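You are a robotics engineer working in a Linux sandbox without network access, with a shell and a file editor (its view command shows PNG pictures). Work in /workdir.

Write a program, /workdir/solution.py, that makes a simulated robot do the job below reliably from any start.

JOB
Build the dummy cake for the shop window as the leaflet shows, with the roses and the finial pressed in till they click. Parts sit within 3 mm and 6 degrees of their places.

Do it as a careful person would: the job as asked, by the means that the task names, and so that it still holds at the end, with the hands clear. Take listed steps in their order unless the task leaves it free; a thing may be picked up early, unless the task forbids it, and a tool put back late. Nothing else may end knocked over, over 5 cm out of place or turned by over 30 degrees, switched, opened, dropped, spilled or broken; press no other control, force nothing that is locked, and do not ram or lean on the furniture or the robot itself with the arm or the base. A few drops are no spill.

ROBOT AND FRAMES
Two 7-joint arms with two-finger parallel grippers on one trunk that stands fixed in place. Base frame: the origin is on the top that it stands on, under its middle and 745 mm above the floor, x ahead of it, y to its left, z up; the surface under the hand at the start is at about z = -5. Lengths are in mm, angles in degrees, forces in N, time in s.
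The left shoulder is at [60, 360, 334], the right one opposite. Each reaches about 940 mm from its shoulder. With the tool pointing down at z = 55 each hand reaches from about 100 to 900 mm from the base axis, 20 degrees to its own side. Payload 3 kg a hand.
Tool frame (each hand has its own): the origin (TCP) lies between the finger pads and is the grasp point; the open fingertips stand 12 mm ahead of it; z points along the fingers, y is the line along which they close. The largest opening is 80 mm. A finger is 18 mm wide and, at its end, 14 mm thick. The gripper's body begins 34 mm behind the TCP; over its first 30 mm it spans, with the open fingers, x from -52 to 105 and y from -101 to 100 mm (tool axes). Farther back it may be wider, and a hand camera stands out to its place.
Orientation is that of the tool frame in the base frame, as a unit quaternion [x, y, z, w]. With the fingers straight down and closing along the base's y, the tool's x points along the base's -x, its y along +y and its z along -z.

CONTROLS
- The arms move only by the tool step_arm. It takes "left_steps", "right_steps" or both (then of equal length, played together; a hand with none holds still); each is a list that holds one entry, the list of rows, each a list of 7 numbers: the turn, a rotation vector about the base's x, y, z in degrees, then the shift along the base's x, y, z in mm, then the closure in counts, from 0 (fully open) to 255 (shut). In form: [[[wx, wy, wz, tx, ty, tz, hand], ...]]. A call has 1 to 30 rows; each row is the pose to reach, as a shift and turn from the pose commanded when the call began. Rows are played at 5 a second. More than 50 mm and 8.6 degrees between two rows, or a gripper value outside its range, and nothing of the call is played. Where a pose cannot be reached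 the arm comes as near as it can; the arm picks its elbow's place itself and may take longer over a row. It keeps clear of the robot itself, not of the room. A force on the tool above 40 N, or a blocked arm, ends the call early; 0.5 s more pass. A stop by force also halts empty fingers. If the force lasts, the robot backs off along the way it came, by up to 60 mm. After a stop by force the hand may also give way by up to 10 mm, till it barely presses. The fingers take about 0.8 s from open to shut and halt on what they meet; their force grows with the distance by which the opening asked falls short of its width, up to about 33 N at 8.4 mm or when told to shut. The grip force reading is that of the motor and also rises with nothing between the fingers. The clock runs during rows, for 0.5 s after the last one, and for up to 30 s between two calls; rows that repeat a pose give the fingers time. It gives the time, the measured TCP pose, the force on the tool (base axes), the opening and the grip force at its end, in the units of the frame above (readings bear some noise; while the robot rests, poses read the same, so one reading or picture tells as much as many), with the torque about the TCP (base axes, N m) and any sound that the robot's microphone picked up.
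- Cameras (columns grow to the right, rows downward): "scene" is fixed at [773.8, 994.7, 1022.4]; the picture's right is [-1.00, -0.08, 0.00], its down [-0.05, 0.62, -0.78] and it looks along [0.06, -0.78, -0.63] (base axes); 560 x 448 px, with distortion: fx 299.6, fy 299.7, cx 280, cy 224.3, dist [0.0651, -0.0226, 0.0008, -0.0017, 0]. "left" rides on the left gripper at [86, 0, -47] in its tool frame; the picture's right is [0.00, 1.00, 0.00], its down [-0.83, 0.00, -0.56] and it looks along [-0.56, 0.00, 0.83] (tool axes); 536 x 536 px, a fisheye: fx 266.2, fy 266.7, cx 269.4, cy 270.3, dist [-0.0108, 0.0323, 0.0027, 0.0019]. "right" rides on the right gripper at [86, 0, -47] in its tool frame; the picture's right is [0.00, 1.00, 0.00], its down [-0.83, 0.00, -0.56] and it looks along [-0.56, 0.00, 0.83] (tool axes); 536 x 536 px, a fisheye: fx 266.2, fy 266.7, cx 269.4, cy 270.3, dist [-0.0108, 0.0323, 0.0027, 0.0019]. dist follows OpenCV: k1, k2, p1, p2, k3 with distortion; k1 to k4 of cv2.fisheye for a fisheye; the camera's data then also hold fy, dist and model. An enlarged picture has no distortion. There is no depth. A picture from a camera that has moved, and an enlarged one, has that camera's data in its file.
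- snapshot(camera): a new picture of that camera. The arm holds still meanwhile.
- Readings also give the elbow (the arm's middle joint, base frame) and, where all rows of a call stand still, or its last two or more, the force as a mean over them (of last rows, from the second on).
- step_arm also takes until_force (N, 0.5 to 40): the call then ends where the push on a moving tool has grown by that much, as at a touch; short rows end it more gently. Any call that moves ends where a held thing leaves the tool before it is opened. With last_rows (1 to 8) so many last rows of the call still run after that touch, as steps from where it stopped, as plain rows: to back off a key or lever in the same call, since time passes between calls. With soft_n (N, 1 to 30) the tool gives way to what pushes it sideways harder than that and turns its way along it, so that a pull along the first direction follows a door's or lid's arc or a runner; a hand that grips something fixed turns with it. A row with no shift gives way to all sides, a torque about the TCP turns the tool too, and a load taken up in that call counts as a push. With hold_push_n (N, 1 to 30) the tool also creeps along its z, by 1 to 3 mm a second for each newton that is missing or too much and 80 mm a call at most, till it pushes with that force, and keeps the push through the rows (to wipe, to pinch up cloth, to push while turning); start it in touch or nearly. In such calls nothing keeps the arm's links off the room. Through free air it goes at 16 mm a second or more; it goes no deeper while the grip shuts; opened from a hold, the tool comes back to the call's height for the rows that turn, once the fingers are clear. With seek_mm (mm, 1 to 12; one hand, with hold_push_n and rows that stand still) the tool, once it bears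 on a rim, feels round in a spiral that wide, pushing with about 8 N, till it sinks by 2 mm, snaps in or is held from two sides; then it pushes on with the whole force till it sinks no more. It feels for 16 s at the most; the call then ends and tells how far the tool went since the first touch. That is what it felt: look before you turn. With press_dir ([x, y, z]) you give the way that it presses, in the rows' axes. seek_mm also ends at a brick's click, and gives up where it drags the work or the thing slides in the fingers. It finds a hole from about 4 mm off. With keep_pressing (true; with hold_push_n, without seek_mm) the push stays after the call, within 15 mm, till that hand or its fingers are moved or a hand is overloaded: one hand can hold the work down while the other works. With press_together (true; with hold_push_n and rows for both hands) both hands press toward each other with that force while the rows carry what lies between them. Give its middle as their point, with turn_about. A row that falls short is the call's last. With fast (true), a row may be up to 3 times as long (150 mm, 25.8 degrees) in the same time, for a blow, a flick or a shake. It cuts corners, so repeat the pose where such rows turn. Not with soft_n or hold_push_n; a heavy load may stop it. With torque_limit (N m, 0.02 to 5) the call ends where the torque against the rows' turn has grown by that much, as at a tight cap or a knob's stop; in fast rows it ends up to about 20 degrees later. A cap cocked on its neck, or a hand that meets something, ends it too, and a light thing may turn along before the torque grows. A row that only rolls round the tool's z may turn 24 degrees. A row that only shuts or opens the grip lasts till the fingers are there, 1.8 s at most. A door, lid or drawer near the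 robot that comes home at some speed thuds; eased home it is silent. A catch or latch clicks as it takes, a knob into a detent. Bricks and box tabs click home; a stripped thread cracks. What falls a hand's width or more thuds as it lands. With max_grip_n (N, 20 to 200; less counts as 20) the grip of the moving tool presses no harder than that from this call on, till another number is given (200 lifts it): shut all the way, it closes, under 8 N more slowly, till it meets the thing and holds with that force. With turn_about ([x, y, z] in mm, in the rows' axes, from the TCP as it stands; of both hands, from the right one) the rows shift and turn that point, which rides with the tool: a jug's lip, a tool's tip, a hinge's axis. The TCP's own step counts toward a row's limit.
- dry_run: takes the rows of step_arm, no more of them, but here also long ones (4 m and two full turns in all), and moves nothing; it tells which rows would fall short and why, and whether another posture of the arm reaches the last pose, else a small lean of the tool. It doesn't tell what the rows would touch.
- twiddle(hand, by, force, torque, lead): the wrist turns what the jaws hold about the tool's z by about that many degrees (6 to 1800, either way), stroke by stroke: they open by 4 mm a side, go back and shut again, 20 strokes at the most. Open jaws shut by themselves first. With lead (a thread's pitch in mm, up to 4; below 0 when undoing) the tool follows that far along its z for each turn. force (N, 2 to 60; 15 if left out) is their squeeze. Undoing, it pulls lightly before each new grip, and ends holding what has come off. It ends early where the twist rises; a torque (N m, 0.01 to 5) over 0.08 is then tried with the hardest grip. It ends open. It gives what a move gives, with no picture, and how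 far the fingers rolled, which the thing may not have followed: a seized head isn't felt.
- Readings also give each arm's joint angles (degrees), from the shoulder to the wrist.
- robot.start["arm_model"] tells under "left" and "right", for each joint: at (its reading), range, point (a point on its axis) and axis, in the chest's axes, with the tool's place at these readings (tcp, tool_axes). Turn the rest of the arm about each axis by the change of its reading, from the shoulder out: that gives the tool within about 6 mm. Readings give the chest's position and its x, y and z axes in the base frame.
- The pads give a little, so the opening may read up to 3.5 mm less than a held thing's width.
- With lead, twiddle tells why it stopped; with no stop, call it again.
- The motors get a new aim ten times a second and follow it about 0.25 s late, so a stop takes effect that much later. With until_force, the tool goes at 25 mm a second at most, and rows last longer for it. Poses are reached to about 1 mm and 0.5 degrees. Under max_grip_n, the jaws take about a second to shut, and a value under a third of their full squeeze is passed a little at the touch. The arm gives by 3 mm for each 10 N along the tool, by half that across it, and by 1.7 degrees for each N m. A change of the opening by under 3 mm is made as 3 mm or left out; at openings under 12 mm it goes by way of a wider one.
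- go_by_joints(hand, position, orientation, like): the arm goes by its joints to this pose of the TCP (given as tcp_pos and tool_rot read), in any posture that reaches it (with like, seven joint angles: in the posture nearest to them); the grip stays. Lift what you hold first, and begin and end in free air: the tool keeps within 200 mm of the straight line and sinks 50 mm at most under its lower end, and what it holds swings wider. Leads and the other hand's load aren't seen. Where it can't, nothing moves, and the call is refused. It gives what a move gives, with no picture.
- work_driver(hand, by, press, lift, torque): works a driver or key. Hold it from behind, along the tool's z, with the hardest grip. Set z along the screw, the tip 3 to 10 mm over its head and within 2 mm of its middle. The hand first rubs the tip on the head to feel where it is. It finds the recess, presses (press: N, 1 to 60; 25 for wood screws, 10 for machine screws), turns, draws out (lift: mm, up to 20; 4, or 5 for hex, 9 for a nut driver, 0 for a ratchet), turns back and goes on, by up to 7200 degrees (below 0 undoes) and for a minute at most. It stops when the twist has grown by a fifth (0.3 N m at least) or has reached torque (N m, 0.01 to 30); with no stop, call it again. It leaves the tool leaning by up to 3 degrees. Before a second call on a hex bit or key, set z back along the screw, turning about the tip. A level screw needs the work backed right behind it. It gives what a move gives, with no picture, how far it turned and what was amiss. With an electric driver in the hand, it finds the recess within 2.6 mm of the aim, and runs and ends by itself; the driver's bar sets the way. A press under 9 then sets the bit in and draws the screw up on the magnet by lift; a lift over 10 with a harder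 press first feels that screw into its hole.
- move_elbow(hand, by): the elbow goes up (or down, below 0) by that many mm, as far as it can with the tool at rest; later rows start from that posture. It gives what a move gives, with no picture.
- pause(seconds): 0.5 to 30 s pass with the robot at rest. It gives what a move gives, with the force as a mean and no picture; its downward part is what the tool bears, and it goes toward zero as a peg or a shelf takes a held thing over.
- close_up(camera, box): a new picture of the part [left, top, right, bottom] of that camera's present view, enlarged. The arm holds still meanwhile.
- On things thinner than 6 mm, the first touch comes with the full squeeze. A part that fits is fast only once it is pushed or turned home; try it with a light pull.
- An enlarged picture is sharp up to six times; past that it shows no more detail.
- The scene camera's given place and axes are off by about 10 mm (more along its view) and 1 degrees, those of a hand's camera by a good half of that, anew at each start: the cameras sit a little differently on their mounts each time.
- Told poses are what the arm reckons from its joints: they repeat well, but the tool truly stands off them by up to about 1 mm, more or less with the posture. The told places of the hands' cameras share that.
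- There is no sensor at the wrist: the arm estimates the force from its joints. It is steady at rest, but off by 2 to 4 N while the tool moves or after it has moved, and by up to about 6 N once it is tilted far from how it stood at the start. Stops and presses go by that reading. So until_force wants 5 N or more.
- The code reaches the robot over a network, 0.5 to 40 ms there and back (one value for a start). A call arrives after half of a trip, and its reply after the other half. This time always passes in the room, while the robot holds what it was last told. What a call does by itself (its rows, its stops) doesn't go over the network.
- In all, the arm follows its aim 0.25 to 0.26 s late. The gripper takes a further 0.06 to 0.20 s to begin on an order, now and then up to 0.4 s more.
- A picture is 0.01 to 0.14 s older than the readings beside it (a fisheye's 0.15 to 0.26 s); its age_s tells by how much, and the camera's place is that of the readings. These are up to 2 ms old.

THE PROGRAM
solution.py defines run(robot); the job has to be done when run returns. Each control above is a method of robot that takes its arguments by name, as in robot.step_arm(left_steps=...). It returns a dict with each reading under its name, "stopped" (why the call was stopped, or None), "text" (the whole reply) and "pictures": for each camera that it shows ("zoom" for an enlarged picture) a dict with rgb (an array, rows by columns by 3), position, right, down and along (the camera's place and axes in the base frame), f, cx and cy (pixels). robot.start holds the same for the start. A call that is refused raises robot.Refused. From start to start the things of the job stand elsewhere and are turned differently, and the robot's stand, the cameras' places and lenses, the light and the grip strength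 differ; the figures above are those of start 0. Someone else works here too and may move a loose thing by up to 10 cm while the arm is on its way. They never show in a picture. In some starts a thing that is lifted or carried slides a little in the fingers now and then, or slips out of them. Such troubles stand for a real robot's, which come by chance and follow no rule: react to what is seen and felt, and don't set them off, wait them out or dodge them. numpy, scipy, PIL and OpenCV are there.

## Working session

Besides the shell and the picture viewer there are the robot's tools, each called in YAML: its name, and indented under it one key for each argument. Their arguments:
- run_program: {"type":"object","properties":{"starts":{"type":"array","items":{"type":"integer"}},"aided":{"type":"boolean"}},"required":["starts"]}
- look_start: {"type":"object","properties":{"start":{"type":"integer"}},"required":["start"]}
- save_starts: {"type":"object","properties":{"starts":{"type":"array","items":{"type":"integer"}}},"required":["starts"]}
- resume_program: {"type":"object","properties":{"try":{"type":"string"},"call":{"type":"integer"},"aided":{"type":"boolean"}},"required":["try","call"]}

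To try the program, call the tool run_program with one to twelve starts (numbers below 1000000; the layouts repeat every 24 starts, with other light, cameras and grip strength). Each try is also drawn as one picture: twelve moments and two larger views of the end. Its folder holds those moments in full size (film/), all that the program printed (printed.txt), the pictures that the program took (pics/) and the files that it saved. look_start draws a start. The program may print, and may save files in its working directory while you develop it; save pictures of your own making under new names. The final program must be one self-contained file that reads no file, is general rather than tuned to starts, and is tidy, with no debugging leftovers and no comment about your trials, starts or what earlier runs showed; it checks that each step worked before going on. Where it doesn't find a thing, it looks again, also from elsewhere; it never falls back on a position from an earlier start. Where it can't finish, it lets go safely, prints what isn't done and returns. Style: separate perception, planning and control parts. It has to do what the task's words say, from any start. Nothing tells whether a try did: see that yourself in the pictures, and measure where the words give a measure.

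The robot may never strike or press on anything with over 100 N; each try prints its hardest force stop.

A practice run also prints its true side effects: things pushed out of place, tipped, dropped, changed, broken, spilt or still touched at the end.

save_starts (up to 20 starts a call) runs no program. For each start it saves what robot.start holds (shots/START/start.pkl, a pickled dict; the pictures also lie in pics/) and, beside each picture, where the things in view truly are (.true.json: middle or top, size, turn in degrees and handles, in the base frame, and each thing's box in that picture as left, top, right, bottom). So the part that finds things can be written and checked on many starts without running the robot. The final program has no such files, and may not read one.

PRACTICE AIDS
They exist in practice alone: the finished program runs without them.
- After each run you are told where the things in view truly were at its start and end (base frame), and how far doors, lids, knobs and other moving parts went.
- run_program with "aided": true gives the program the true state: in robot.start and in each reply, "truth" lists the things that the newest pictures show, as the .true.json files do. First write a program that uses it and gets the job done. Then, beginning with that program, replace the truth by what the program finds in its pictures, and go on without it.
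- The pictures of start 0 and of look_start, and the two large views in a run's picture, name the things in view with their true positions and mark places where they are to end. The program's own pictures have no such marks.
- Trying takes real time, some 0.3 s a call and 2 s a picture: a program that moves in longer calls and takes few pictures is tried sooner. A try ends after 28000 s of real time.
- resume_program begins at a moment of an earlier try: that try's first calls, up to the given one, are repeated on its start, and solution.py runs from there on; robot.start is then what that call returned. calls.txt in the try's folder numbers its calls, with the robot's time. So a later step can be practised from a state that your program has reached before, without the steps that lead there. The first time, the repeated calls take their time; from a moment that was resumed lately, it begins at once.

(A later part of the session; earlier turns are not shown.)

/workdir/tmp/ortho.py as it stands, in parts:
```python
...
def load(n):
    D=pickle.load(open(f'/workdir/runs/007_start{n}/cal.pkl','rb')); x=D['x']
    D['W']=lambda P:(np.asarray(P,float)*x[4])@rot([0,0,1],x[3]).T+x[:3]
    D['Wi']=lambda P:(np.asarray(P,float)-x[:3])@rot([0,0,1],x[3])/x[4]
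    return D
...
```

```bash
cd /workdir && cat src/a_geometry.py src/b_kit.py src/c_views.py
```

```text
"""Builds the three-tier window cake in the order of its leaflet.

Lengths are in mm and angles in degrees. A pose is a 4 x 4 matrix. The sections are:
geometry, the kit's shapes, perception, planning and control.
"""
from dataclasses import dataclass, field, replace
from itertools import product

import cv2
import numpy as np
from scipy.optimize import least_squares
from scipy.spatial.transform import Rotation

# ======================================================================================
# Geometry
# ======================================================================================

X, Y, Z = np.eye(3)


def norm(v):
    return np.sqrt(np.square(v).sum(-1))


def unit(v):
    v = np.asarray(v, float)
    return v / np.maximum(norm(v), 1e-9)[..., None]


def turn(axis, degrees):
    """Rotation matrix about an axis; a stack of them for an array of angles."""
    vectors = np.radians(np.asarray(degrees, float))[..., None] * unit(axis)
    return Rotation.from_rotvec(vectors.reshape(-1, 3)).as_matrix().reshape(*vectors.shape, 3)


def turn_vector(matrix):
    return Rotation.from_matrix(matrix).as_rotvec(degrees=True)


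def turn_matrix(vector):
    return Rotation.from_rotvec(vector, degrees=True).as_matrix()


def angle_between(a, b):
    return np.degrees(np.arccos(np.clip((unit(a) * unit(b)).sum(-1), -1, 1)))


def swing(a, b):
    """The smallest rotation that takes direction a to direction b."""
    axis = np.cross(a, b)
    return turn(axis if norm(axis) > 1e-6 else frame_along(a)[:, 0], angle_between(a, b))


def frame_along(z, x=(0.8, 0.53, 0.28)):
    """Axes (as columns) with the given z, and x as near to the given one as can be."""
    z = unit(z)
    y = unit(np.cross(z, x))
    return np.stack([np.cross(y, z), y, np.broadcast_to(z, y.shape)], -1)


def pose(rotation=np.eye(3), position=(0, 0, 0)):
    rotation, position = np.asarray(rotation), np.asarray(position)
    out = np.zeros((*np.broadcast_shapes(rotation.shape[:-2], position.shape[:-1]), 4, 4))
    out[..., :3, :3], out[..., :3, 3], out[..., 3, 3] = rotation, position, 1
    return out


def inverse(frame):
    back = np.swapaxes(frame[..., :3, :3], -1, -2)
    return pose(back, -(back @ frame[..., :3, 3:])[..., 0])


def shifted(frame, shift):
    return pose(frame[..., :3, :3], frame[..., :3, 3] + shift)


def carry(frame, points):
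    """Points given in a frame, in its parent's axes; a stack of frames gives a stack."""
    origin = frame[:3, 3] if frame.ndim == 2 else frame[..., None, :3, 3]
    return np.asarray(points) @ np.swapaxes(frame[..., :3, :3], -1, -2) + origin


def ring(radius, degrees, height=0.0):
    a = np.radians(np.asarray(degrees, float))
    return np.stack(np.broadcast_arrays(radius * np.cos(a), radius * np.sin(a), height), -1)


def heading(v):
    return np.degrees(np.arctan2(v[..., 1], v[..., 0]))


def grid(*axes):
    return np.stack(np.meshgrid(*axes, indexing="ij"), -1).reshape(-1, len(axes)).astype(float)


def tool_down(yaw=0.0, pitch=0.0):
    """Fingers down, camera toward the robot; pitch raises the camera's side."""
    return turn(Z, yaw) @ turn(Y, pitch) @ np.diag([-1.0, 1.0, -1.0])


# ======================================================================================
# The kit. Its sizes share one scale factor, which is measured at each start.
# ======================================================================================

@dataclass(eq=False)
class Shape:
    """A solid of revolution. Each row of the outline is a height over the foot, a radius,
    and the colour of the surface from there to the next row."""
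    name: str
    outline: list
    sink: float = 0.0       # how much of the foot goes into a socket
    scale: float = 1.0

    def __post_init__(self):
        self.z, self.r = self.scale * np.array([row[:2] for row in self.outline], float).T
        self.colours = [row[2] for row in self.outline[:-1]]
        self.length, self.radius = self.z[-1], self.r.max()
        self.seat = self.sink * self.scale
        self.is_rose, self.is_tier = "rose" in self.name, "tier" in self.name

    def radius_at(self, z):
        return np.interp(z, self.z + 1e-6 * np.arange(len(self.z)), self.r, left=0, right=0)


def rose(colour):
    return Shape(colour + " rose", [
        (0, 0, "white"), (0, 1.1, "white"), (2, 2.45, "white"), (12.7, 2.45, "green"),
        (12.7, 5.8, "green"), (16.8, 10.2, "green"), (16.8, 9.3, colour), (26, 11.2, colour),
        (30.5, 8.5, colour), (32.4, 4, colour), (32.4, 0, None)], sink=12.7)


def tier(name, plate, body, ribbon, top, post, length):
    return Shape(name, [
        (0, 0, "white"), (0, plate, "white"), (7, plate, "white"), (7, body, "white"),
        (13, body, "ribbon"), (ribbon, body, "white"), (top - 3, body, "white"),
        (top - 0.9, body - 0.9, "white"), (top, body - 3, "white"), (top, post, "white"),
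        (length - 2, post, "white"), (length, post - 1.5, "white"), (length, 0, None)])


SHAPES = [
    rose("pink"), rose("yellow"),
    Shape("pillar", [
        (0, 0, "white"), (0, 2, "white"), (2.3, 3.85, "white"), (13.8, 3.85, "gold"),
        (13.8, 9.8, "gold"), (17.9, 9.8, "gold"), (19.9, 8.1, "gold"), (57.4, 8.1, "gold"),
        (59.4, 9.8, "gold"), (63.4, 9.8, "gold"), (63.4, 3.85, "white"), (65, 3.85, "white"),
        (69, 1.8, "white"), (69, 0, None)], sink=13.8),
    Shape("finial", [
        (0, 0, "gold"), (0, 13.6, "gold"), (23, 13.6, "gold"), (26.6, 4.9, "gold"),
        (30.7, 4.9, "white"), (36.5, 11.4, "white"), (39, 12.7, "white"), (44, 12.7, "white"),
        (46.5, 11.5, "white"), (56.7, 3, "white"), (62.6, 0.9, "white"), (62.6, 0, None)]),
    tier("middle tier", 76.4, 67.5, 27, 54, 7.7, 77.5),
    tier("top tier", 49, 42, 27, 48, 7.3, 66.7),
]
COUNTS = {"pink rose": 6, "yellow rose": 3, "pillar": 6, "finial": 1,
          "middle tier": 1, "top tier": 1}

# The bottom tier, its board and the rack are one piece. Its frame lies in the middle of
# the bottom tier's top face, with y toward the rack.
PINK_SOCKETS = ring(90, np.arange(30, 360, 60))
GOLD_SOCKETS = ring(54.8, [180, 60, -60])
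SOCKET_RING, ROSE_HOLE, PILLAR_HOLE = 7.2, 2.7, 4.2
RACK_TOP, BOARD_TOP, TABLE_TOP = -60.0, -75.0, -89.0


class Kit:
    """Where the fixed part of the kit stands and how large everything is."""

    def __init__(self, centre, yaw, scale):
        self.centre, self.yaw, self.scale = np.array(centre, float), yaw, scale
        self.frame = pose(turn(Z, yaw), centre)
        self.shapes = {s.name: replace(s, scale=scale) for s in SHAPES}

    def at(self, points):
        return carry(self.frame, self.scale * np.asarray(points, float))

    def local(self, points):
        return carry(inverse(self.frame), points) / self.scale


# ======================================================================================
# Perception: pictures and the cameras' mounts
# ======================================================================================

def told_frame(picture):
    axes = np.column_stack([picture["right"], picture["down"], picture["along"]])
    return pose(Rotation.from_matrix(axes).as_matrix(), picture["position"])


@dataclass(eq=False)
class Camera:
    """What has been learnt about a hand's camera."""
    mount: np.ndarray = field(default_factory=pose)     # its true frame in its told frame
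    white: np.ndarray = field(default_factory=lambda: np.ones(3))   # how it shows icing


class View:
    """A picture with the geometry of the camera that took it."""

    def __init__(self, picture, camera):
        self.rgb, self.camera, self.told = picture["rgb"], camera, told_frame(picture)
        self.focal = np.array([picture["f"], picture.get("fy", picture["f"])], float)
        self.middle = np.array([picture["cx"], picture["cy"]], float)
        self.fisheye = np.array(picture["dist"]) if picture.get("model") == "fisheye" else None
        self.size = np.array(self.rgb.shape[1::-1])
        self.blinds = []        # solids in front of the scene, such as the fingers
        self.maps = {}

    @property
    def frame(self):
        return self.told @ self.camera.mount

    @property
    def position(self):
        return self.frame[:3, 3]

    def project(self, points, frame=None):
        frame = self.frame if frame is None else frame
        q = (np.asarray(points) - frame[:3, 3]) @ frame[:3, :3]
        if self.fisheye is None:
            return q[..., :2] / np.maximum(q[..., 2:], 1) * self.focal + self.middle
        off = np.maximum(norm(q[..., :2]), 1e-9)
        theta = np.arctan2(off, q[..., 2])
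        bent = theta * np.polyval([*self.fisheye[::-1], 1], theta ** 2)
        return q[..., :2] * (bent / off)[..., None] * self.focal + self.middle

    def rays(self, pixels):
        flat = (np.asarray(pixels, float) - self.middle) / self.focal
        if self.fisheye is not None:
            flat = cv2.fisheye.undistortPoints(flat.reshape(1, -1, 2), np.eye(3),
                                               self.fisheye).reshape(flat.shape)
        return unit(flat @ self.frame[:3, :2].T + self.frame[:3, 2])

    def on_plane(self, pixels, point, normal=Z):
        rays = self.rays(pixels)
        return self.position + rays * ((point - self.position) @ normal / (rays @ normal))[..., None]

    def px_per_mm(self, point):
        return self.focal[0] / max((point - self.position) @ self.frame[:3, 2], 1)

    def inside(self, pixels, margin=0):
        return ((pixels >= margin) & (pixels <= self.size - 1 - margin)).all(-1)

    def shows(self, points, margin=0):
        return self.inside(self.project(points), margin)


def sample(image, pixels):
    """Interpolated values of an image at a (rows, columns, 2) array of pixels."""
    return cv2.remap(image, np.ascontiguousarray(pixels, np.float32), None, cv2.INTER_LINEAR,
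                     borderMode=cv2.BORDER_REPLICATE)


def blur(image, sigma):
    return cv2.GaussianBlur(image, (0, 0), sigma)


def disc(radius):
    return cv2.getStructuringElement(cv2.MORPH_ELLIPSE, (2 * int(radius) + 1,) * 2)


def peaks(image, spacing, least):
    """Pixels of the local maxima of an image, the highest first."""
    rows, columns = np.nonzero((image == cv2.dilate(image, disc(spacing))) & (image > least))
    order = np.argsort(-image[rows, columns])
    return np.column_stack([columns, rows])[order].astype(float)


def ridge(strength, offsets, preference=1.0):
    """For each row of edge strengths: the offset of its peak, to a fraction of a step,
    and the peak's height."""
    rows = np.arange(len(strength))
    k = (strength * preference)[:, 1:-1].argmax(1) + 1
    before, top, after = (strength[rows, k + i] for i in (-1, 0, 1))
    part = np.clip(0.5 * (before - after) / np.minimum(before - 2 * top + after, -1e-9), -1, 1)
    return offsets[k] + part * (offsets[1] - offsets[0]), top


def dark_spots(view, point, normal=Z, width=9.0):
    """Where the small dark spots of a picture lie, if they lie in the given plane."""
    shrink = min(1.0, 8 / (width * view.px_per_mm(point)))
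    grey = view.rgb[..., 1:].mean(2, dtype=np.float32)
    grey = np.log(cv2.resize(grey, None, fx=shrink, fy=shrink, interpolation=cv2.INTER_AREA) + 10)
    depth = blur(cv2.morphologyEx(grey, cv2.MORPH_BLACKHAT, disc(6)), 1.2)
    pixels = (peaks(depth * (grey + depth > np.log(70)), 3, 0.2)[:400] + 0.5) / shrink - 0.5
    return view.on_plane(pixels, point, normal) if len(pixels) else np.zeros((0, 3))


def fit_circle(view, centre, radius, normal=Z, reach=2.0):
    """The middle of the circular edge of about this radius near the given point, or None."""
    spokes = ring(1, np.arange(0, 360, 7.5))
    terms = np.column_stack([spokes[:, :2], np.ones(len(spokes))])
    axes, found, image = frame_along(normal), radius, view.rgb.astype(np.float32)
    if not view.shows(centre + radius * spokes @ axes.T, 2).all():
        return None
    for span in (reach, 0.6 * reach, 0.8):
        radii = found + np.arange(-span - 0.3, span + 0.35, 0.1)
        points = centre + radii[:, None] * (spokes @ axes.T)[:, None]
        strips = cv2.GaussianBlur(sample(image, view.project(points)), (7, 1), 1.5)
        edges, _ = ridge(norm(np.gradient(strips, axis=1)), radii)
        weights = np.ones(len(spokes))
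        for _ in range(8):
            fit = np.linalg.lstsq(terms * weights[:, None], edges * weights, rcond=None)[0]
            errors = edges - terms @ fit
            weights = 1 / np.hypot(1, errors / 0.15)
        centre, found = centre + axes[:, :2] @ fit[:2], fit[2]
    good = np.median(abs(errors)) < 0.2 and abs(found - radius) < 0.4 + 0.08 * radius
    return centre if good else None


def match_pattern(spots, pattern, slack):
    """Lay a flat pattern over spots, both as complex numbers. Gives the mean miss, the
    pattern's middle and its complex turn and stretch, which is within slack of 1."""
    first, second = np.meshgrid(spots, spots)
    factors = (second - first) / (pattern[1] - pattern[0])
    fits = abs(abs(factors) - 1) < slack
    if not fits.any():
        return np.inf, 0j, 1 + 0j
    factors = factors[fits]
    middles = first[fits] - factors * pattern[0]
    misses = np.mean([np.minimum(abs((middles + factors * p)[:, None] - spots).min(1), 10)
                      for p in pattern], axis=0)
    best = misses.argmin()
    return misses[best], middles[best], factors[best]


def flat(points):
    return points[..., 0] + 1j * points[..., 1]


def sight_kit(view, height=80.0):
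    """A rough place of the bottom tier from its nine sockets in one picture, or None."""
    ahead = view.on_plane(view.size / 2, height * Z)
    spots = dark_spots(view, ahead)
    spots = flat(spots[norm(spots - ahead) < 450])
    pattern = flat(np.vstack([PINK_SOCKETS[[0, 3, 1, 2, 4, 5]], GOLD_SOCKETS]))
    miss, middle, factor = match_pattern(spots, pattern, 0.2)
    if miss > 2.5:
        return None
    yaw = (np.angle(factor, deg=True) + 60) % 120 - 60
    return Kit([middle.real, middle.imag, height], yaw, abs(factor))


def pink_rings(view):
    """The indices and pixels of the pink socket rings that an enlarged picture shows."""
    kit = sight_kit(view)
    if kit is None:
        return [], []
    centres = [fit_circle(view, p, SOCKET_RING * kit.scale, reach=2.5) for p in kit.at(PINK_SOCKETS)]
    seen = [i for i, centre in enumerate(centres) if centre is not None]
    return seen, np.array([view.project(centres[i]) for i in seen])


def calibrate(views, rough):
    """Solves for the cameras' mounts (set in place) and the kit's place and scale, from
    pictures of the bottom tier. Gives the kit, or None if the pictures do not agree."""
    cameras = list(dict.fromkeys(view.camera for view in views))
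    sightings = [(view, *pink_rings(view)) for view in views]
    sightings = [s for s in sightings if len(s[1]) >= 3]
    if any(sum(s[0].camera is camera for s in sightings) < 4 for camera in cameras):
        return None

    def errors(x):
        for camera, m in zip(cameras, x[5:].reshape(-1, 6)):
            camera.mount = pose(turn_matrix(m[3:]), m[:3])
        rings = carry(pose(turn(Z, x[3]), x[:3]), x[4] * PINK_SOCKETS)
        return np.concatenate([(view.project(rings[seen]) - pixels).ravel() / view.px_per_mm(x[:3])
                               for view, seen, pixels in sightings] + [0.02 * x[5:]])

    start = np.r_[rough.centre, rough.yaw, rough.scale, np.zeros(6 * len(cameras))]
    x = least_squares(errors, start, loss="soft_l1", f_scale=0.5, x_scale="jac").x
    if np.median(abs(errors(x))) > 0.6:
        return None
    kit = Kit(x[:3], x[3], x[4])
    icing = kit.at(ring(np.array([[20], [40], [72]]), np.arange(0, 360, 20)))
    for camera in cameras:
        colours = np.vstack([sample(view.rgb, view.project(icing)).reshape(-1, 3)
                             for view, _, _ in sightings if view.camera is camera]) + 1.0
        colours = colours[colours.max(1) <= max(235, np.percentile(colours.max(1), 15))]
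        camera.white = np.median(colours / colours[:, 1:2], axis=0)
    return kit
```

```bash
cd /workdir && cat src/f_chain.py src/h_arm.py dev/trace.py dev/e6.py
```

```text
# ======================================================================================
# Planning: the arms' kinematics
# ======================================================================================

class Chain:
    """Forward and inverse kinematics of one arm, for many postures at once."""

    MARGINS = np.array([[15, 15], [15, 15], [15, 15], [32, 9], [15, 15], [15, 15], [16, 16]])

    def __init__(self, model, chest):
        self.at, self.chest = np.array(model["at"]), chest
        self.points, self.axes = np.array(model["point"]), unit(model["axis"])
        self.tool = pose(Rotation.from_matrix(np.transpose(model["tool_axes"])).as_matrix(),
                         model["tcp"])
        self.low, self.high = (np.array(model["range"]) + self.MARGINS * [1, -1]).T
        self.shoulder = carry(chest, self.points[0])

    def forward(self, joints):
        """For rows of joint angles: the tool's poses, the joints' places and their axes."""
        angles = np.radians(np.atleast_2d(joints) - self.at)[..., None, None]
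        rotation = np.tile(self.chest[:3, :3], (len(angles), 1, 1))
        origin, places, axes = self.chest[:3, 3], [], []
        for i, (point, axis) in enumerate(zip(self.points, self.axes)):
            places.append(rotation @ point + origin)
            axes.append(rotation @ axis)
            k = np.cross(np.eye(3), axis)
            rotation = rotation @ (np.eye(3) + np.sin(angles[:, i]) * k
                                   + (1 - np.cos(angles[:, i])) * (k @ k))
            origin = places[-1] - rotation @ point
        return pose(rotation, origin) @ self.tool, np.stack(places, 1), np.stack(axes, 1)

    def plain_posture(self, goals):
        """First guesses: the elbow up, the arm and the wrist turned toward each goal."""
        joints = np.tile([0.0, 20, 0, 115, 0, 50, 0], (len(goals), 1))
        joints[:, 0] = heading(goals[:, :3, 3] - 150 * goals[:, :3, 2] - self.shoulder) * self.axes[0, 2]
        tools, _, axes = self.forward(joints)
        rest = np.swapaxes(tools[:, :3, :3], 1, 2) @ goals[:, :3, :3]
        roll = np.degrees(np.arctan2(rest[:, 1, 0] - rest[:, 0, 1], rest[:, 0, 0] + rest[:, 1, 1]))
        joints[:, 6] = roll * np.sign(axes[0, 6] @ tools[0, :3, 2])
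        return joints

    def converge(self, goals, joints):
        """Newton's method with the upper arm's twist held. Also gives a cost for each posture,
        which is infinite where the goal is missed or a joint comes too near its end."""
        joints, free = joints.copy(), [0, 1, 3, 4, 5, 6]
        for _ in range(16):
            tools, places, axes = self.forward(joints)
            twist = turn_vector(goals[:, :3, :3] @ np.swapaxes(tools[:, :3, :3], 1, 2))
            error = np.hstack([(goals - tools)[:, :3, 3] / 300, np.radians(twist)])
            if norm(error).max() < 1e-4:
                break
            rates = np.concatenate([np.cross(axes, tools[:, None, :3, 3] - places) / 300, axes], 2)[:, free]
            normal = rates @ np.swapaxes(rates, 1, 2) + 1e-3 * np.eye(6)
            step = np.linalg.solve(normal, rates @ error[..., None])[..., 0]
            joints[:, free] += np.degrees(step / np.maximum(1, abs(step).max(1) / 0.45)[:, None])
        middle = (self.low + self.high) / 2
        joints = (joints - middle + 180) % 360 - 180 + middle
        spare = np.minimum(joints - self.low, self.high - joints).min(1)
        cost = abs(joints[:, 2]) / 20 + np.maximum(0, 1 - spare / 12)
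        return joints, np.where((norm(error) < 3e-3) & (spare > 0), cost, np.inf)

    def solve(self, goals):
        """The most comfortable posture for each goal, and its cost."""
        goals = np.reshape(goals, (-1, 4, 4))
        seeds = self.plain_posture(goals)
        joints, cost = self.converge(goals, seeds)
        for twist in (30, -30):
            todo = np.nonzero(np.isinf(cost))[0]
            if len(todo):
                joints[todo], cost[todo] = self.converge(
                    goals[todo], seeds[todo] + twist * np.array([-0.7, 0, 1, 0, 0, 0, 0]))
        return joints, cost


# ======================================================================================
# Control: one arm
# ======================================================================================

class Setback(Exception):
    """A step did not go as planned; the builder looks again and tries anew."""


class Link:
    """The robot and its latest readings."""

    def __init__(self, robot):
        self.robot, self.readings = robot, robot.start

    def call(self, control, **arguments):
        try:
            reply = getattr(self.robot, control)(**arguments)
        except self.robot.Refused as refusal:
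            raise Setback(f"{control} was refused: {refusal}") from refusal
        if "time_s" in reply:
            self.readings = reply
        return reply


def between(start, goal, step, turn_step=8.0):
    """Evenly spaced poses from start (left out) to goal."""
    shift, twist = goal[:3, 3] - start[:3, 3], turn_vector(goal[:3, :3] @ start[:3, :3].T)
    count = int(np.ceil(max(norm(shift) / step, norm(twist) / turn_step, 1)))
    shares = np.arange(1, count + 1)[:, None] / count
    return list(pose(turn_matrix(shares * twist) @ start[:3, :3], start[:3, 3] + shares * shift))


class Arm:
    def __init__(self, link, name):
        start = link.robot.start
        self.link, self.name, self.side = link, name, 1 if name == "left" else -1
        self.chain = Chain(start["arm_model"][name],
                           pose(np.transpose(start["chest axes"]), start["chest position"]))
        self.camera = Camera()
        self.lens = self.wide_view()
        self.lens_in_tool = inverse(self.pose) @ self.lens.told
        self.closure = int(np.clip(round(255 * (1 - self.width / 80)), 0, 255))

    def reading(self, name):
        return np.array(self.link.readings[f"{self.name}_{name}"], float)

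    @property
    def pose(self):
        return pose(Rotation.from_quat(self.reading("tool_rot")).as_matrix(), self.reading("tcp_pos"))

    @property
    def joints(self):
        return self.reading("joint angles")

    @property
    def force(self):
        return self.reading("ft_force")

    @property
    def width(self):
        return float(self.reading("gripper_width"))

    def play(self, poses, settle=0, **options):
        """Moves through the poses, a row each, and rests for some rows. Gives the reply of
        the last call, which is the first one that was stopped."""
        poses = list(poses) + [poses[-1]] * settle
        for first in range(0, len(poses), 30):
            start = self.pose
            rows = [[*turn_vector(p[:3, :3] @ start[:3, :3].T).tolist(),
                     *(p - start)[:3, 3].tolist(), self.closure] for p in poses[first:first + 30]]
            reply = self.link.call("step_arm", **{f"{self.name}_steps": [rows]}, **options)
            if "out of reach" in reply["text"]:
                raise Setback("the arm fell short")
            if reply["stopped"]:
                break
        return reply

    def follow(self, poses, settle=0):
        """Like play, for free air: any stop is a setback."""
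        reply = self.play(poses, settle)
        if reply["stopped"]:
            raise Setback(reply["stopped"])

    def line(self, goal, step=40.0, settle=0):
        self.follow(between(self.pose, goal, step), settle)

    def sweep(self, postures, goal, settle=0):
        """Leads the tool along the way that it takes when the joints turn evenly from each
        posture to the next, and on to the exact goal."""
        ends = [self.joints, *postures]
        fine = np.vstack([np.linspace(a, b, int(abs(b - a).max() * 3) + 2) for a, b in zip(ends, ends[1:])])
        way = self.chain.forward(fine)[0]
        spans = np.maximum(norm(np.diff(way[:, :3, 3], axis=0)) / 44,
                           norm(turn_vector(way[1:, :3, :3] @ np.swapaxes(way[:-1, :3, :3], 1, 2))) / 7.3)
        run = np.r_[0, np.cumsum(spans)]
        marks = np.linspace(0, run[-1], int(np.ceil(run[-1])) + 1)[1:-1]
        stops = [self.pose, *way[np.searchsorted(run, marks)], goal]
        self.follow([p for a, b in zip(stops, stops[1:]) for p in between(a, b, 48, 8.2)], settle)

    def restore(self, posture):
        """Brings the elbow back to a planned posture if it has wandered, the tool at rest."""
        if abs(self.joints - posture).max() > 14:
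            here = self.pose
            self.link.call("go_by_joints", hand=self.name, position=here[:3, 3].tolist(),
                           orientation=Rotation.from_matrix(here[:3, :3]).as_quat().tolist(),
                           like=posture.tolist())

    def wide_view(self):
        return View(self.link.call("snapshot", camera=self.name)["pictures"][self.name], self.camera)

    def close_view(self, centre, radius):
        """An enlarged picture of a ball of space."""
        frame = self.pose @ self.lens_in_tool @ self.camera.mount
        rim = centre + ring(radius, [0, 90, 180, 270]) @ frame_along(centre - frame[:3, 3], frame[:3, 0]).T
        pixels = self.lens.project(rim, frame)
        low = np.clip(pixels.min(0), 0, self.lens.size - 41)
        high = np.clip(pixels.max(0), low + 40, self.lens.size - 1)
        reply = self.link.call("close_up", camera=self.name, box=np.r_[low, high].round().astype(int).tolist())
        return View(reply["pictures"]["zoom"], self.camera)

    def viewpoint(self, rotation, eye):
        """The tool's pose that puts the camera at the given place."""
        return pose(rotation, eye - rotation @ self.lens_in_tool[:3, 3])


import pickle, time, sys
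class Trace:
    """dev wrapper: records pictures and calls"""
    def __init__(s,robot):
        s._r=robot; s.start=robot.start; s.Refused=robot.Refused; s.f=open('trace.txt','w',buffering=1); s.n=0; s.last=robot.start
        s.p=open('pics.pkl','wb'); pickle.dump({k:v for k,v in robot.start.items() if k!='pictures'},s.p)
        global TR; TR=s
    def __getattr__(s,name):
        def call(**kw):
            s.n+=1; t=time.time()
            try: r=getattr(s._r,name)(**kw)
            except s.Refused as e: print(s.n,name,'REFUSED',e,file=s.f); raise
            h='left' if 'left_steps' in kw or 'left' in(kw.get('hand'),kw.get('camera')) else 'right'
            fr=sys._getframe(2); names=[]
            while fr and fr.f_code.co_name not in('run','build'): names.append(fr.f_code.co_name); fr=fr.f_back
            who='<'.join(n for n in names if n not in('play','follow','<listcomp>'))[:50]
            if 'time_s' in r:
                s.last=r
                extra=[l[:150] for l in r['text'].split('\n') if not l.startswith(('left_','right_','time_s','chest','stops so far')) and 'joints allow' not in l]
                opt={k:v for k,v in kw.items() if not k.endswith('steps') and k not in('hand','position','orientation','like')}
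                print(s.n,r['time_s'],h[0],who,opt or '',r[h+'_tcp_pos'],'F',r[h+'_ft_force'],'w',r[h+'_gripper_width'],'q',[round(x) for x in r[h+'_joint angles']],extra or '',file=s.f)
            for c,p in r['pictures'].items():
                print(s.n,h[0],'pic',who,file=s.f)
                p['n']=s.n
                pickle.dump(dict(n=s.n,hand=h,who=who,pic={**p,'rgb':cv2.imencode('.png',p['rgb'])[1]},truth=r.get('truth'),state={k:v for k,v in s.last.items() if k.startswith(('left_','right_'))}),s.p); s.p.flush()
            return r
        return call
def note(*a): print('   #',*a,file=TR.f)
np.set_printoptions(precision=2,suppress=True,linewidth=200)
def run(robot):
    link=Link(Trace(robot)); arms=[Arm(link,'right'),Arm(link,'left')]
    def go(a,T,settle=2):
        q,c=a.chain.solve(T)
        if np.isinf(c[0]): note('no ik',T[:3,3]); return False
        a.sweep([q[0]],T,settle); note('plan',q[0].round()); a.restore(q[0]); return True
    def park(a): go(a,pose(tool_down(a.side*25),[420,a.side*530,380]),0)
    park(arms[1])
    go(arms[0],pose(tool_down(0,20),[600,-140,380]))
    kit=sight_kit(arms[0].wide_view()); cal=[]
    for a in arms:
        az=heading(kit.centre-a.chain.shoulder)
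        for eye in([0,380,350],[40,120,350]):
            for k in range(6):
                e=kit.at(np.array(eye)*[1,a.side,1])-ring(30*k,az)
                if go(a,a.viewpoint(tool_down(kit.yaw,18-3*k),e)): break
            a.wide_view(); cal.append(a.close_view(kit.centre,115))
            for x,y in product((-120,110),(135,390)): a.close_view(kit.at([x,y*a.side,-75]),165)
        for yaw,lx,ly in((70,-15,0),(0,20,-15),(-75,-20,10),(-155,0,0)):
            for out in range(0,50,10):
                Q=turn(Z,az)@turn(X,lx*a.side)@turn(Y,ly-out)@tool_down(yaw*a.side)
                if go(a,a.viewpoint(Q,kit.centre-280*Q@unit([-.3,0,.95]))): break
            cal.append(a.close_view(kit.centre,115))
        park(a)
    kit=calibrate(cal,kit)
    note(kit.centre,kit.yaw,kit.scale,[a.camera for a in arms])
```

run_program:
  starts: [0,1,2]
  aided: true

```text
start 0: the program ran to its end; ended at 57 s after 55 calls; force stops 0; side effects: none; picture: runs/010_start0/film.png
truly, at the start (base frame, mm): middle cake tier middle [554.0, -198.0, 48.0], turned 113.0 degrees; top cake tier middle [718.0, -365.0, 42.0], turned -43.0 degrees; cake pillar middle [737.0, 259.0, 29.0], turned 84.0 degrees; cake pillar middle [490.0, 253.0, 45.0], turned 93.0 degrees; cake pillar middle [379.0, 445.0, 5.0], turned 72.0 degrees; cake pillar middle [725.0, 158.0, 17.0], turned -77.0 degrees; cake pillar middle [502.0, 468.0, 5.0], turned 109.0 degrees; cake pillar middle [749.0, 386.0, 5.0], turned 20.0 degrees; pink sugar rose middle [704.0, 249.0, 20.0], turned -44.0 degrees; pink sugar rose middle [774.0, 401.0, 4.0], turned 108.0 degrees; pink sugar rose middle [652.0, 262.0, 28.0], turned 3.0 degrees; pink sugar rose middle [445.0, 236.0, 20.0],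 turned -163.0 degrees; pink sugar rose middle [704.0, 362.0, 18.0], turned -162.0 degrees; pink sugar rose middle [569.0, 494.0, 6.0], turned -120.0 degrees; yellow sugar rose middle [706.0, 313.0, 20.0], turned -43.0 degrees; yellow sugar rose middle [369.0, 307.0, 6.0], turned 5.0 degrees
truly, at the end (base frame, mm): middle cake tier middle [554.0, -198.0, 48.0], turned 113.0 degrees; top cake tier middle [718.0, -365.0, 42.0], turned -43.0 degrees; cake pillar middle [737.0, 259.0, 29.0], turned 84.0 degrees; cake pillar middle [490.0, 253.0, 45.0], turned 93.0 degrees; cake pillar middle [379.0, 445.0, 5.0], turned 72.0 degrees; cake pillar middle [725.0, 158.0, 17.0], turned -77.0 degrees; cake pillar middle [502.0, 468.0, 5.0], turned 109.0 degrees; cake pillar middle [749.0, 386.0, 5.0], turned 20.0 degrees; pink sugar rose middle [704.0, 249.0, 20.0], turned -44.0 degrees; pink sugar rose middle [774.0, 401.0, 4.0], turned 108.0 degrees; pink sugar rose middle [652.0, 262.0, 28.0], turned 3.0 degrees; pink sugar rose middle [445.0, 236.0, 20.0], turned -163.0 degrees; pink sugar rose middle [704.0, 362.0, 18.0], turned -162.0 degrees; pink sugar rose middle [569.0, 494.0, 6.0], turned -120.0 degrees; yellow sugar rose middle [706.0, 313.0, 20.0], turned -43.0 degrees; yellow sugar rose middle [369.0, 307.0, 6.0], turned 5.0 degrees

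start 1: the program ran to its end; ended at 61 s after 58 calls; force stops 0; side effects: none; picture: runs/010_start1/film.png
truly, at the start (base frame, mm): middle cake tier middle [506.0, -303.0, 46.0], turned 109.0 degrees; top cake tier middle [679.0, -424.0, 41.0], turned -104.0 degrees; cake pillar middle [684.0, 89.0, 11.0], turned -88.0 degrees; cake pillar middle [671.0, 276.0, 29.0], turned 77.0 degrees; cake pillar middle [687.0, 39.0, 29.0], turned -87.0 degrees; cake pillar middle [640.0, 134.0, 19.0], turned -148.0 degrees; cake pillar middle [431.0, 274.0, 44.0], turned 92.0 degrees; cake pillar middle [329.0, 186.0, 6.0], turned 153.0 degrees; pink sugar rose middle [399.0, 132.0, 20.0], turned -44.0 degrees; pink sugar rose middle [630.0, 354.0, 7.0], turned -102.0 degrees; pink sugar rose middle [669.0, 137.0, 10.0], turned -19.0 degrees; pink sugar rose middle [551.0, 344.0, 7.0], turned -153.0 degrees; pink sugar rose middle [667.0, -172.0, 20.0], turned 157.0 degrees; pink sugar rose middle [638.0, 184.0, 20.0], turned -51.0 degrees; yellow sugar rose middle [352.0, 309.0, 12.0], turned 176.0 degrees; yellow sugar rose middle [382.0, 248.0, 20.0], turned -86.0 degrees
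truly, at the end (base frame, mm): middle cake tier middle [506.0, -303.0, 46.0], turned 109.0 degrees; top cake tier middle [679.0, -424.0, 41.0], turned -104.0 degrees; cake pillar middle [684.0, 89.0, 11.0], turned -88.0 degrees; cake pillar middle [671.0, 276.0, 29.0], turned 77.0 degrees; cake pillar middle [687.0, 39.0, 29.0], turned -87.0 degrees; cake pillar middle [640.0, 134.0, 19.0], turned -148.0 degrees; cake pillar middle [431.0, 274.0, 44.0], turned 92.0 degrees; cake pillar middle [329.0, 186.0, 6.0], turned 153.0 degrees; pink sugar rose middle [399.0, 132.0, 20.0], turned -44.0 degrees; pink sugar rose middle [630.0, 354.0, 7.0], turned -102.0 degrees; pink sugar rose middle [669.0, 137.0, 10.0], turned -19.0 degrees; pink sugar rose middle [551.0, 344.0, 7.0], turned -153.0 degrees; pink sugar rose middle [667.0, -172.0, 20.0], turned 157.0 degrees; pink sugar rose middle [638.0, 184.0, 20.0], turned -51.0 degrees; yellow sugar rose middle [352.0, 309.0, 12.0], turned 176.0 degrees; yellow sugar rose middle [382.0, 248.0, 20.0], turned -86.0 degrees

start 2: the program ran to its end; ended at 54 s after 56 calls; force stops 0; side effects: none; picture: runs/010_start2/film.png
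truly, at the start (base frame, mm): middle cake tier middle [490.0, -162.0, 42.0], turned 117.0 degrees; top cake tier middle [658.0, -313.0, 37.0], turned -144.0 degrees; cake pillar middle [663.0, 109.0, 24.0], turned 88.0 degrees; cake pillar middle [592.0, 315.0, 14.0], turned -178.0 degrees; cake pillar middle [355.0, 473.0, 24.0], turned 61.0 degrees; cake pillar middle [552.0, 491.0, 24.0], turned -156.0 degrees; cake pillar middle [331.0, 349.0, 24.0], turned -31.0 degrees; cake pillar middle [458.0, 427.0, 40.0], turned 97.0 degrees; pink sugar rose middle [713.0, 43.0, 2.0], turned 174.0 degrees; pink sugar rose middle [464.0, 378.0, 23.0], turned 7.0 degrees; pink sugar rose middle [480.0, 484.0, 2.0], turned 44.0 degrees; pink sugar rose middle [281.0, 416.0, 2.0], turned 84.0 degrees; pink sugar rose middle [664.0, 2.0, 15.0], turned 135.0 degrees; pink sugar rose middle [660.0, 388.0, 2.0], turned 57.0 degrees; yellow sugar rose middle [605.0, 244.0, 15.0], turned 61.0 degrees; yellow sugar rose middle [638.0, 160.0, 15.0], turned -173.0 degrees
truly, at the end (base frame, mm): middle cake tier middle [490.0, -162.0, 42.0], turned 117.0 degrees; top cake tier middle [658.0, -313.0, 37.0], turned -144.0 degrees; cake pillar middle [663.0, 109.0, 24.0], turned 88.0 degrees; cake pillar middle [592.0, 315.0, 14.0], turned -178.0 degrees; cake pillar middle [355.0, 473.0, 24.0], turned 61.0 degrees; cake pillar middle [552.0, 491.0, 24.0], turned -156.0 degrees; cake pillar middle [331.0, 349.0, 24.0], turned -31.0 degrees; cake pillar middle [458.0, 427.0, 40.0], turned 97.0 degrees; pink sugar rose middle [713.0, 43.0, 2.0], turned 174.0 degrees; pink sugar rose middle [464.0, 378.0, 23.0], turned 7.0 degrees; pink sugar rose middle [480.0, 484.0, 2.0],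 turned 44.0 degrees; pink sugar rose middle [281.0, 416.0, 2.0], turned 84.0 degrees; pink sugar rose middle [664.0, 2.0, 15.0], turned 135.0 degrees; pink sugar rose middle [660.0, 388.0, 2.0], turned 57.0 degrees; yellow sugar rose middle [605.0, 244.0, 15.0], turned 61.0 degrees; yellow sugar rose middle [638.0, 160.0, 15.0], turned -173.0 degrees
```

```bash
cd /workdir && cut -c1-230 runs/010_start1/trace.txt | grep -v ' pic ' ; tail -8 runs/010_start0/trace.txt | cut -c1-200
```

```text
3 3.2 l sweep<go<park  [421.6, 529.9, 380.1] F [-0.5, 1.7, -0.1] w 80.0 q [-10, -29, -14, 140, -7, 69, 6] 
   # plan [-25. -28.   0. 140.  -0.  68.  -0.]
4 5.1 l restore<go<park  [421.3, 530.3, 380.2] F [-0.3, 0.1, 0.9] w 80.0 q [-25, -28, 0, 140, 0, 68, 0] 
5 6.6 r sweep<go  [599.8, -139.9, 379.6] F [0.0, -0.8, 0.8] w 80.0 q [12, 18, 10, 86, 4, 95, 21] 
   # plan [20. 17.  0. 86.  7. 96. 19.]
7 9.2 r sweep<go  [600.6, -425.8, 332.6] F [1.2, 0.2, -1.3] w 80.0 q [-5, 10, -2, 102, -2, 85, -7] 
   # plan [ -6.  10.   0. 103.  -2.  85.  -7.]
14 11.6 r sweep<go  [629.6, -182.7, 332.2] F [1.2, -0.5, 0.5] w 80.0 q [9, 20, 8, 89, 2, 88, 14] 
   # plan [16. 20.  0. 89.  4. 88. 13.]
21 13.9 r sweep<go  [552.1, -125.6, 290.7] F [2.7, -0.4, 1.6] w 80.0 q [13, 4, 8, 120, 16, 60, 51] 
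   # plan [ 21.   4.   0. 120.  17.  60.  51.]
23 17.3 r sweep<go  [437.0, -41.7, 279.3] F [2.2, -0.4, -0.2] w 80.0 q [24, -10, 21, 141, -29, 41, 31] 
   # plan [ 45.  -9.   0. 140. -34.  43.  35.]
24 18.6 r restore<go  [436.9, -41.6, 278.8] F [1.5, 1.1, -0.1] w 80.0 q [44, -9, 1, 140, -34, 43, 34] 
26 22.2 r sweep<go  [591.3, -114.8, 283.8] F [0.4, 0.2, 0.3] w 80.0 q [24, 17, -5, 102, 19, 77, -97] 
   # plan [ 19.  17.   0. 102.  17.  76. -95.]
28 25.5 r sweep<go  [518.6, -74.7, 299.2] F [0.8, -1.9, 0.1] w 80.0 q [28, 1, 4, 123, 0, 56, -154] 
   # plan [  32.    1.    0.  123.    0.   56. -155.]
30 31.9 r sweep<go<park  [420.1, -530.1, 379.6] F [1.9, 0.7, -0.3] w 80.0 q [-14, -29, -10, 140, -5, 68, 4] 
   # plan [-25. -28.   0. 140.  -0.  68.  -0.]
31 34.2 l sweep<go  [576.3, 278.8, 334.2] F [-0.1, 1.4, 0.2] w 80.0 q [-8, 6, 16, 108, 1, 84, 10] 
   # plan [  8.   7.   0. 107.   3.  84.   9.]
32 35.4 l restore<go  [576.2, 278.8, 334.1] F [-1.1, 2.6, 0.5] w 80.0 q [1, 6, 7, 108, 2, 83, 10] 
39 37.8 l sweep<go  [621.7, 39.3, 334.0] F [-0.7, 1.9, 1.7] w 80.0 q [21, 29, 8, 76, 5, 91, 30] 
   # plan [27. 29.  0. 75.  9. 91. 28.]
46 39.8 l sweep<go  [562.0, -33.1, 292.9] F [0.2, 1.9, 0.8] w 80.0 q [27, 19, 9, 100, 13, 65, 55] 
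   # plan [34. 19.  0. 99. 16. 65. 54.]
48 43.2 l sweep<go  [430.2, -90.1, 280.7] F [0.0, 2.7, -0.5] w 80.0 q [40, 5, 15, 123, -34, 45, 32] 
   # plan [ 55.   5.   0. 124. -32.  44.  31.]
49 44.3 l restore<go  [430.2, -90.1, 280.7] F [-1.2, 1.0, 0.2] w 80.0 q [51, 5, 4, 124, -32, 45, 31] 
51 47.9 l sweep<go  [598.3, -48.0, 284.5] F [-1.4, 1.0, 1.0] w 80.0 q [22, 35, 13, 75, 10, 84, -88] 
   # plan [ 32.  35.   0.  75.  17.  85. -92.]
53 51.2 l sweep<go  [519.6, -74.2, 300.8] F [-0.8, 1.6, 0.1] w 80.0 q [21, 17, 24, 102, -8, 62, -150] 
   # plan [  43.   16.    0.  102.   -0.   62. -155.]
54 52.6 l restore<go  [519.3, -74.1, 301.1] F [-0.8, 1.8, -0.4] w 80.0 q [45, 16, -2, 102, 1, 61, -156] 
56 59.2 l sweep<go<park  [433.2, 519.0, 379.9] F [-0.3, 0.1, -0.6] w 80.0 q [2, -29, -22, 138, -11, 69, 4] 
57 59.9 l sweep<go<park  [420.1, 529.7, 379.7] F [0.0, 0.0, -0.4] w 80.0 q [-1, -30, -21, 140, -11, 70, 10] 
   # plan [-25. -28.   0. 140.  -0.  68.  -0.]
58 61.4 l restore<go<park  [419.8, 529.4, 379.2] F [-1.5, 1.3, 1.2] w 80.0 q [-25, -28, 0, 140, 0, 68, 0] 
   # [517.38 -77.93  81.34] 2.021044744344461 0.9451416869426393 [Camera(mount=array([[ 1.  ,  0.  , -0.  , -3.91],
       [-0.  ,  1.  ,  0.  , -3.23],
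       [ 0.  , -0.  ,  1.  , -9.31],
       [ 0.  ,  0.  ,  0.  ,  1.  ]]), white=array([1.01, 1.  , 0.79])), Camera(mount=array([[ 1.  , -0.01, -0.01,  1.13],
       [ 0.01,  1.  , -0.01, -1.12],
       [ 0.01,  0.01,  1.  ,  3.09],
       [ 0.  ,  0.  ,  0.  ,  1.  ]]), white=array([1.02, 1.  , 0.82]))]
   # plan [-25. -28.   0. 140.   0.  68.  -0.]
   # [579.83  34.97  84.34] 3.0965729419331756 1.0030882690440182 [Camera(mount=array([[ 1.  , -0.  , -0.  ,  3.87],
       [ 0.  ,  1.  ,  0.  , -0.64],
       [ 0.  , -0.  ,  1.  ,  8.43],
       [ 0.  ,  0.  ,  0.  ,  1.  ]]), white=array([1.04, 1.  , 0.79])), Camera(mount=array([[ 1.  ,  0.01, -0.  , -0.42],
       [-0.01,  1.  , -0.  ,  3.36],
       [ 0.  ,  0.  ,  1.  ,  5.97],
       [ 0.  ,  0.  ,  0.  ,  1.  ]]), white=array([1.01, 1.  , 0.88]))]
```

```bash
cd /workdir && cat > dev/load.py <<'EOF'
# dev: load a traced run
import pickle, glob, sys, time, os
exec(''.join(open(f).read() for f in sorted(glob.glob('/workdir/src/[a-g]_*.py'))))
np.set_printoptions(precision=2,suppress=True,linewidth=200)
def records(run):
    f=open(f'/workdir/runs/{run}/pics.pkl','rb'); start=pickle.load(f); out=[]
    while True:
        try: r=pickle.load(f)
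        except Exception: break
        r['pic']['rgb']=cv2.imdecode(r['pic']['rgb'],-1); out.append(r)
    return start,out
def show(name,images,ncol=3,size=None):
    ims=[np.ascontiguousarray(i) for i in images]
    ims=[np.dstack([i]*3) if i.ndim==2 else i for i in ims]
    ims=[(np.clip(i,0,1)*255).astype(np.uint8) if i.dtype!=np.uint8 else i for i in ims]
    if size: ims=[cv2.resize(i,(size,int(round(size*i.shape[0]/i.shape[1]))),interpolation=cv2.INTER_AREA if size<i.shape[1] else cv2.INTER_LINEAR) for i in ims]
    h=max(i.shape[0] for i in ims); w=max(i.shape[1] for i in ims)
    out=np.zeros((h*((len(ims)+ncol-1)//ncol),w*ncol,3),np.uint8)
    for k,i in enumerate(ims): out[k//ncol*h:k//ncol*h+i.shape[0],k%ncol*w:k%ncol*w+i.shape[1]]=i
    cv2.imwrite(f'/workdir/tmp/{name}.png',out[...,::-1])
EOF
python3 - <<'EOF'
exec(open('/workdir/dev/load.py').read())
s,R=records('010_start0')
print([(r['n'],r['hand'][0],r['who'][:5]) for r in R])
L=[r for r in R if r['hand']=='left'][1:13]
show('v',[r['pic']['rgb'] for r in L],4,440)
EOF
```

```text
[(1, 'r', 'wide_'), (2, 'l', 'wide_'), (5, 'r', 'wide_'), (7, 'r', 'wide_'), (8, 'r', 'close'), (9, 'r', 'close'), (10, 'r', 'close'), (11, 'r', 'close'), (12, 'r', 'close'), (14, 'r', 'wide_'), (15, 'r', 'close'), (16, 'r', 'close'), (17, 'r', 'close'), (18, 'r', 'close'), (19, 'r', 'close'), (21, 'r', 'close'), (23, 'r', 'close'), (26, 'r', 'close'), (28, 'r', 'close'), (32, 'l', 'wide_'), (33, 'l', 'close'), (34, 'l', 'close'), (35, 'l', 'close'), (36, 'l', 'close'), (37, 'l', 'close'), (40, 'l', 'wide_'), (41, 'l', 'close'), (42, 'l', 'close'), (43, 'l', 'close'), (44, 'l', 'close'), (45, 'l', 'close'), (47, 'l', 'close'), (49, 'l', 'close'), (52, 'l', 'close'), (54, 'l', 'close')]
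```

View /workdir/tmp/v.png

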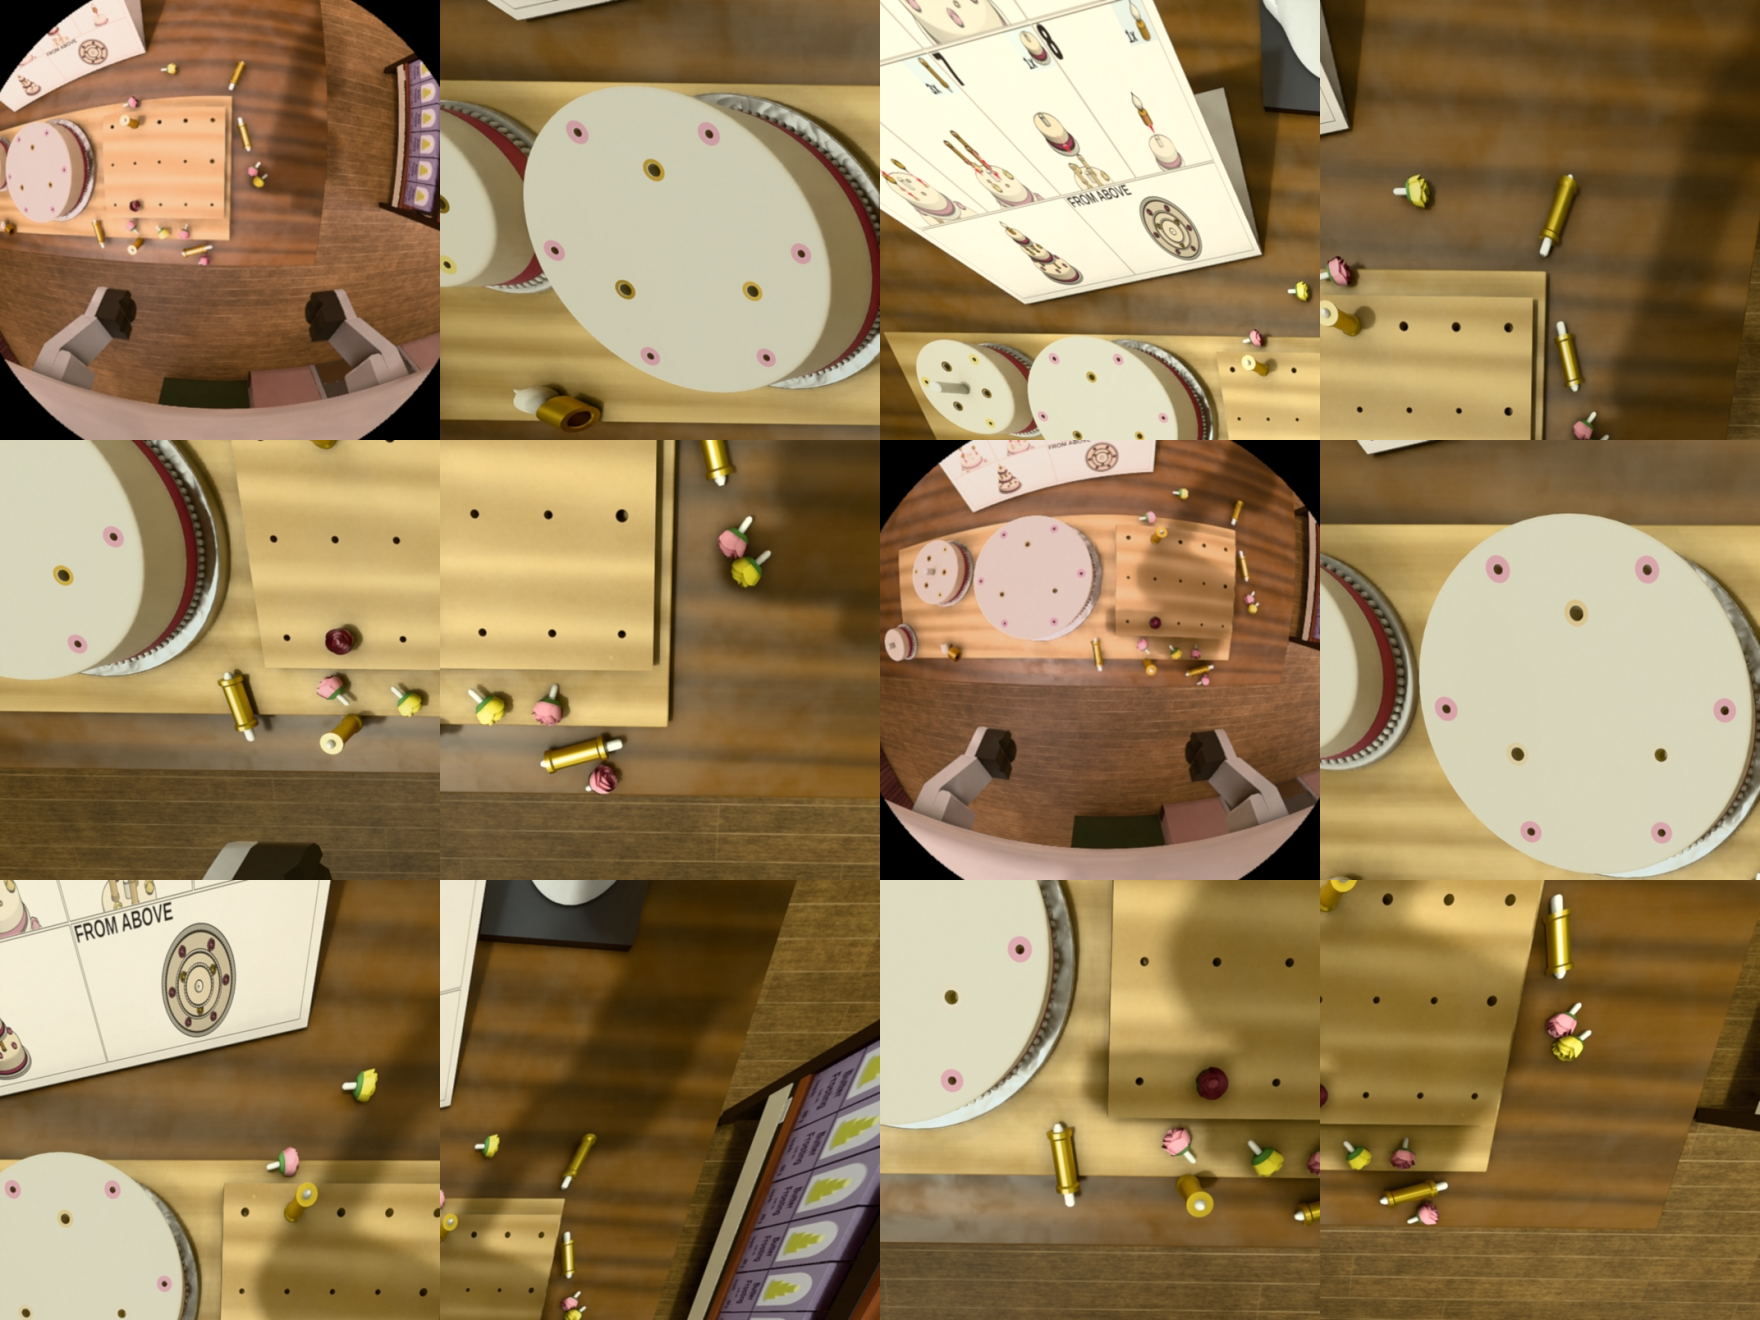

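```bash
cd /workdir && python3 - <<'EOF'
exec(open('/workdir/dev/load.py').read())
s,R=records('010_start0')
for r in R[3:10]: print(r['n'],r['who'][:5],None if r['truth'] is None else (len(r['truth']),sorted(set(t['name'] for t in r['truth']))))
print(R[4]['truth'][:2] if R[4]['truth'] else None)
print(s['truth'][:1])
EOF
```

```text
7 wide_ (16, ['cake pillar', 'middle cake tier', 'pink sugar rose', 'top cake tier', 'yellow sugar rose'])
8 close (16, ['cake pillar', 'middle cake tier', 'pink sugar rose', 'top cake tier', 'yellow sugar rose'])
9 close (16, ['cake pillar', 'middle cake tier', 'pink sugar rose', 'top cake tier', 'yellow sugar rose'])
10 close (16, ['cake pillar', 'middle cake tier', 'pink sugar rose', 'top cake tier', 'yellow sugar rose'])
11 close (16, ['cake pillar', 'middle cake tier', 'pink sugar rose', 'top cake tier', 'yellow sugar rose'])
12 close (16, ['cake pillar', 'middle cake tier', 'pink sugar rose', 'top cake tier', 'yellow sugar rose'])
14 wide_ (16, ['cake pillar', 'middle cake tier', 'pink sugar rose', 'top cake tier', 'yellow sugar rose'])
[{'name': 'middle cake tier', 'centre': [554.0, -198.0, 48.0], 'size': [153.0, 153.0, 78.0], 'yaw': 113.0, 'tilt': 0, 'foot_top_z': [9.0, 86.0]}, {'name': 'top cake tier', 'centre': [718.0, -365.0, 42.0], 'size': [98.0, 98.0, 67.0], 'yaw': -43.0, 'tilt': 0, 'foot_top_z': [9.0, 75.0]}]
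[{'name': 'middle cake tier', 'centre': [554.0, -198.0, 48.0], 'size': [153.0, 153.0, 78.0], 'yaw': 113.0, 'tilt': 0, 'foot_top_z': [9.0, 86.0]}]
```

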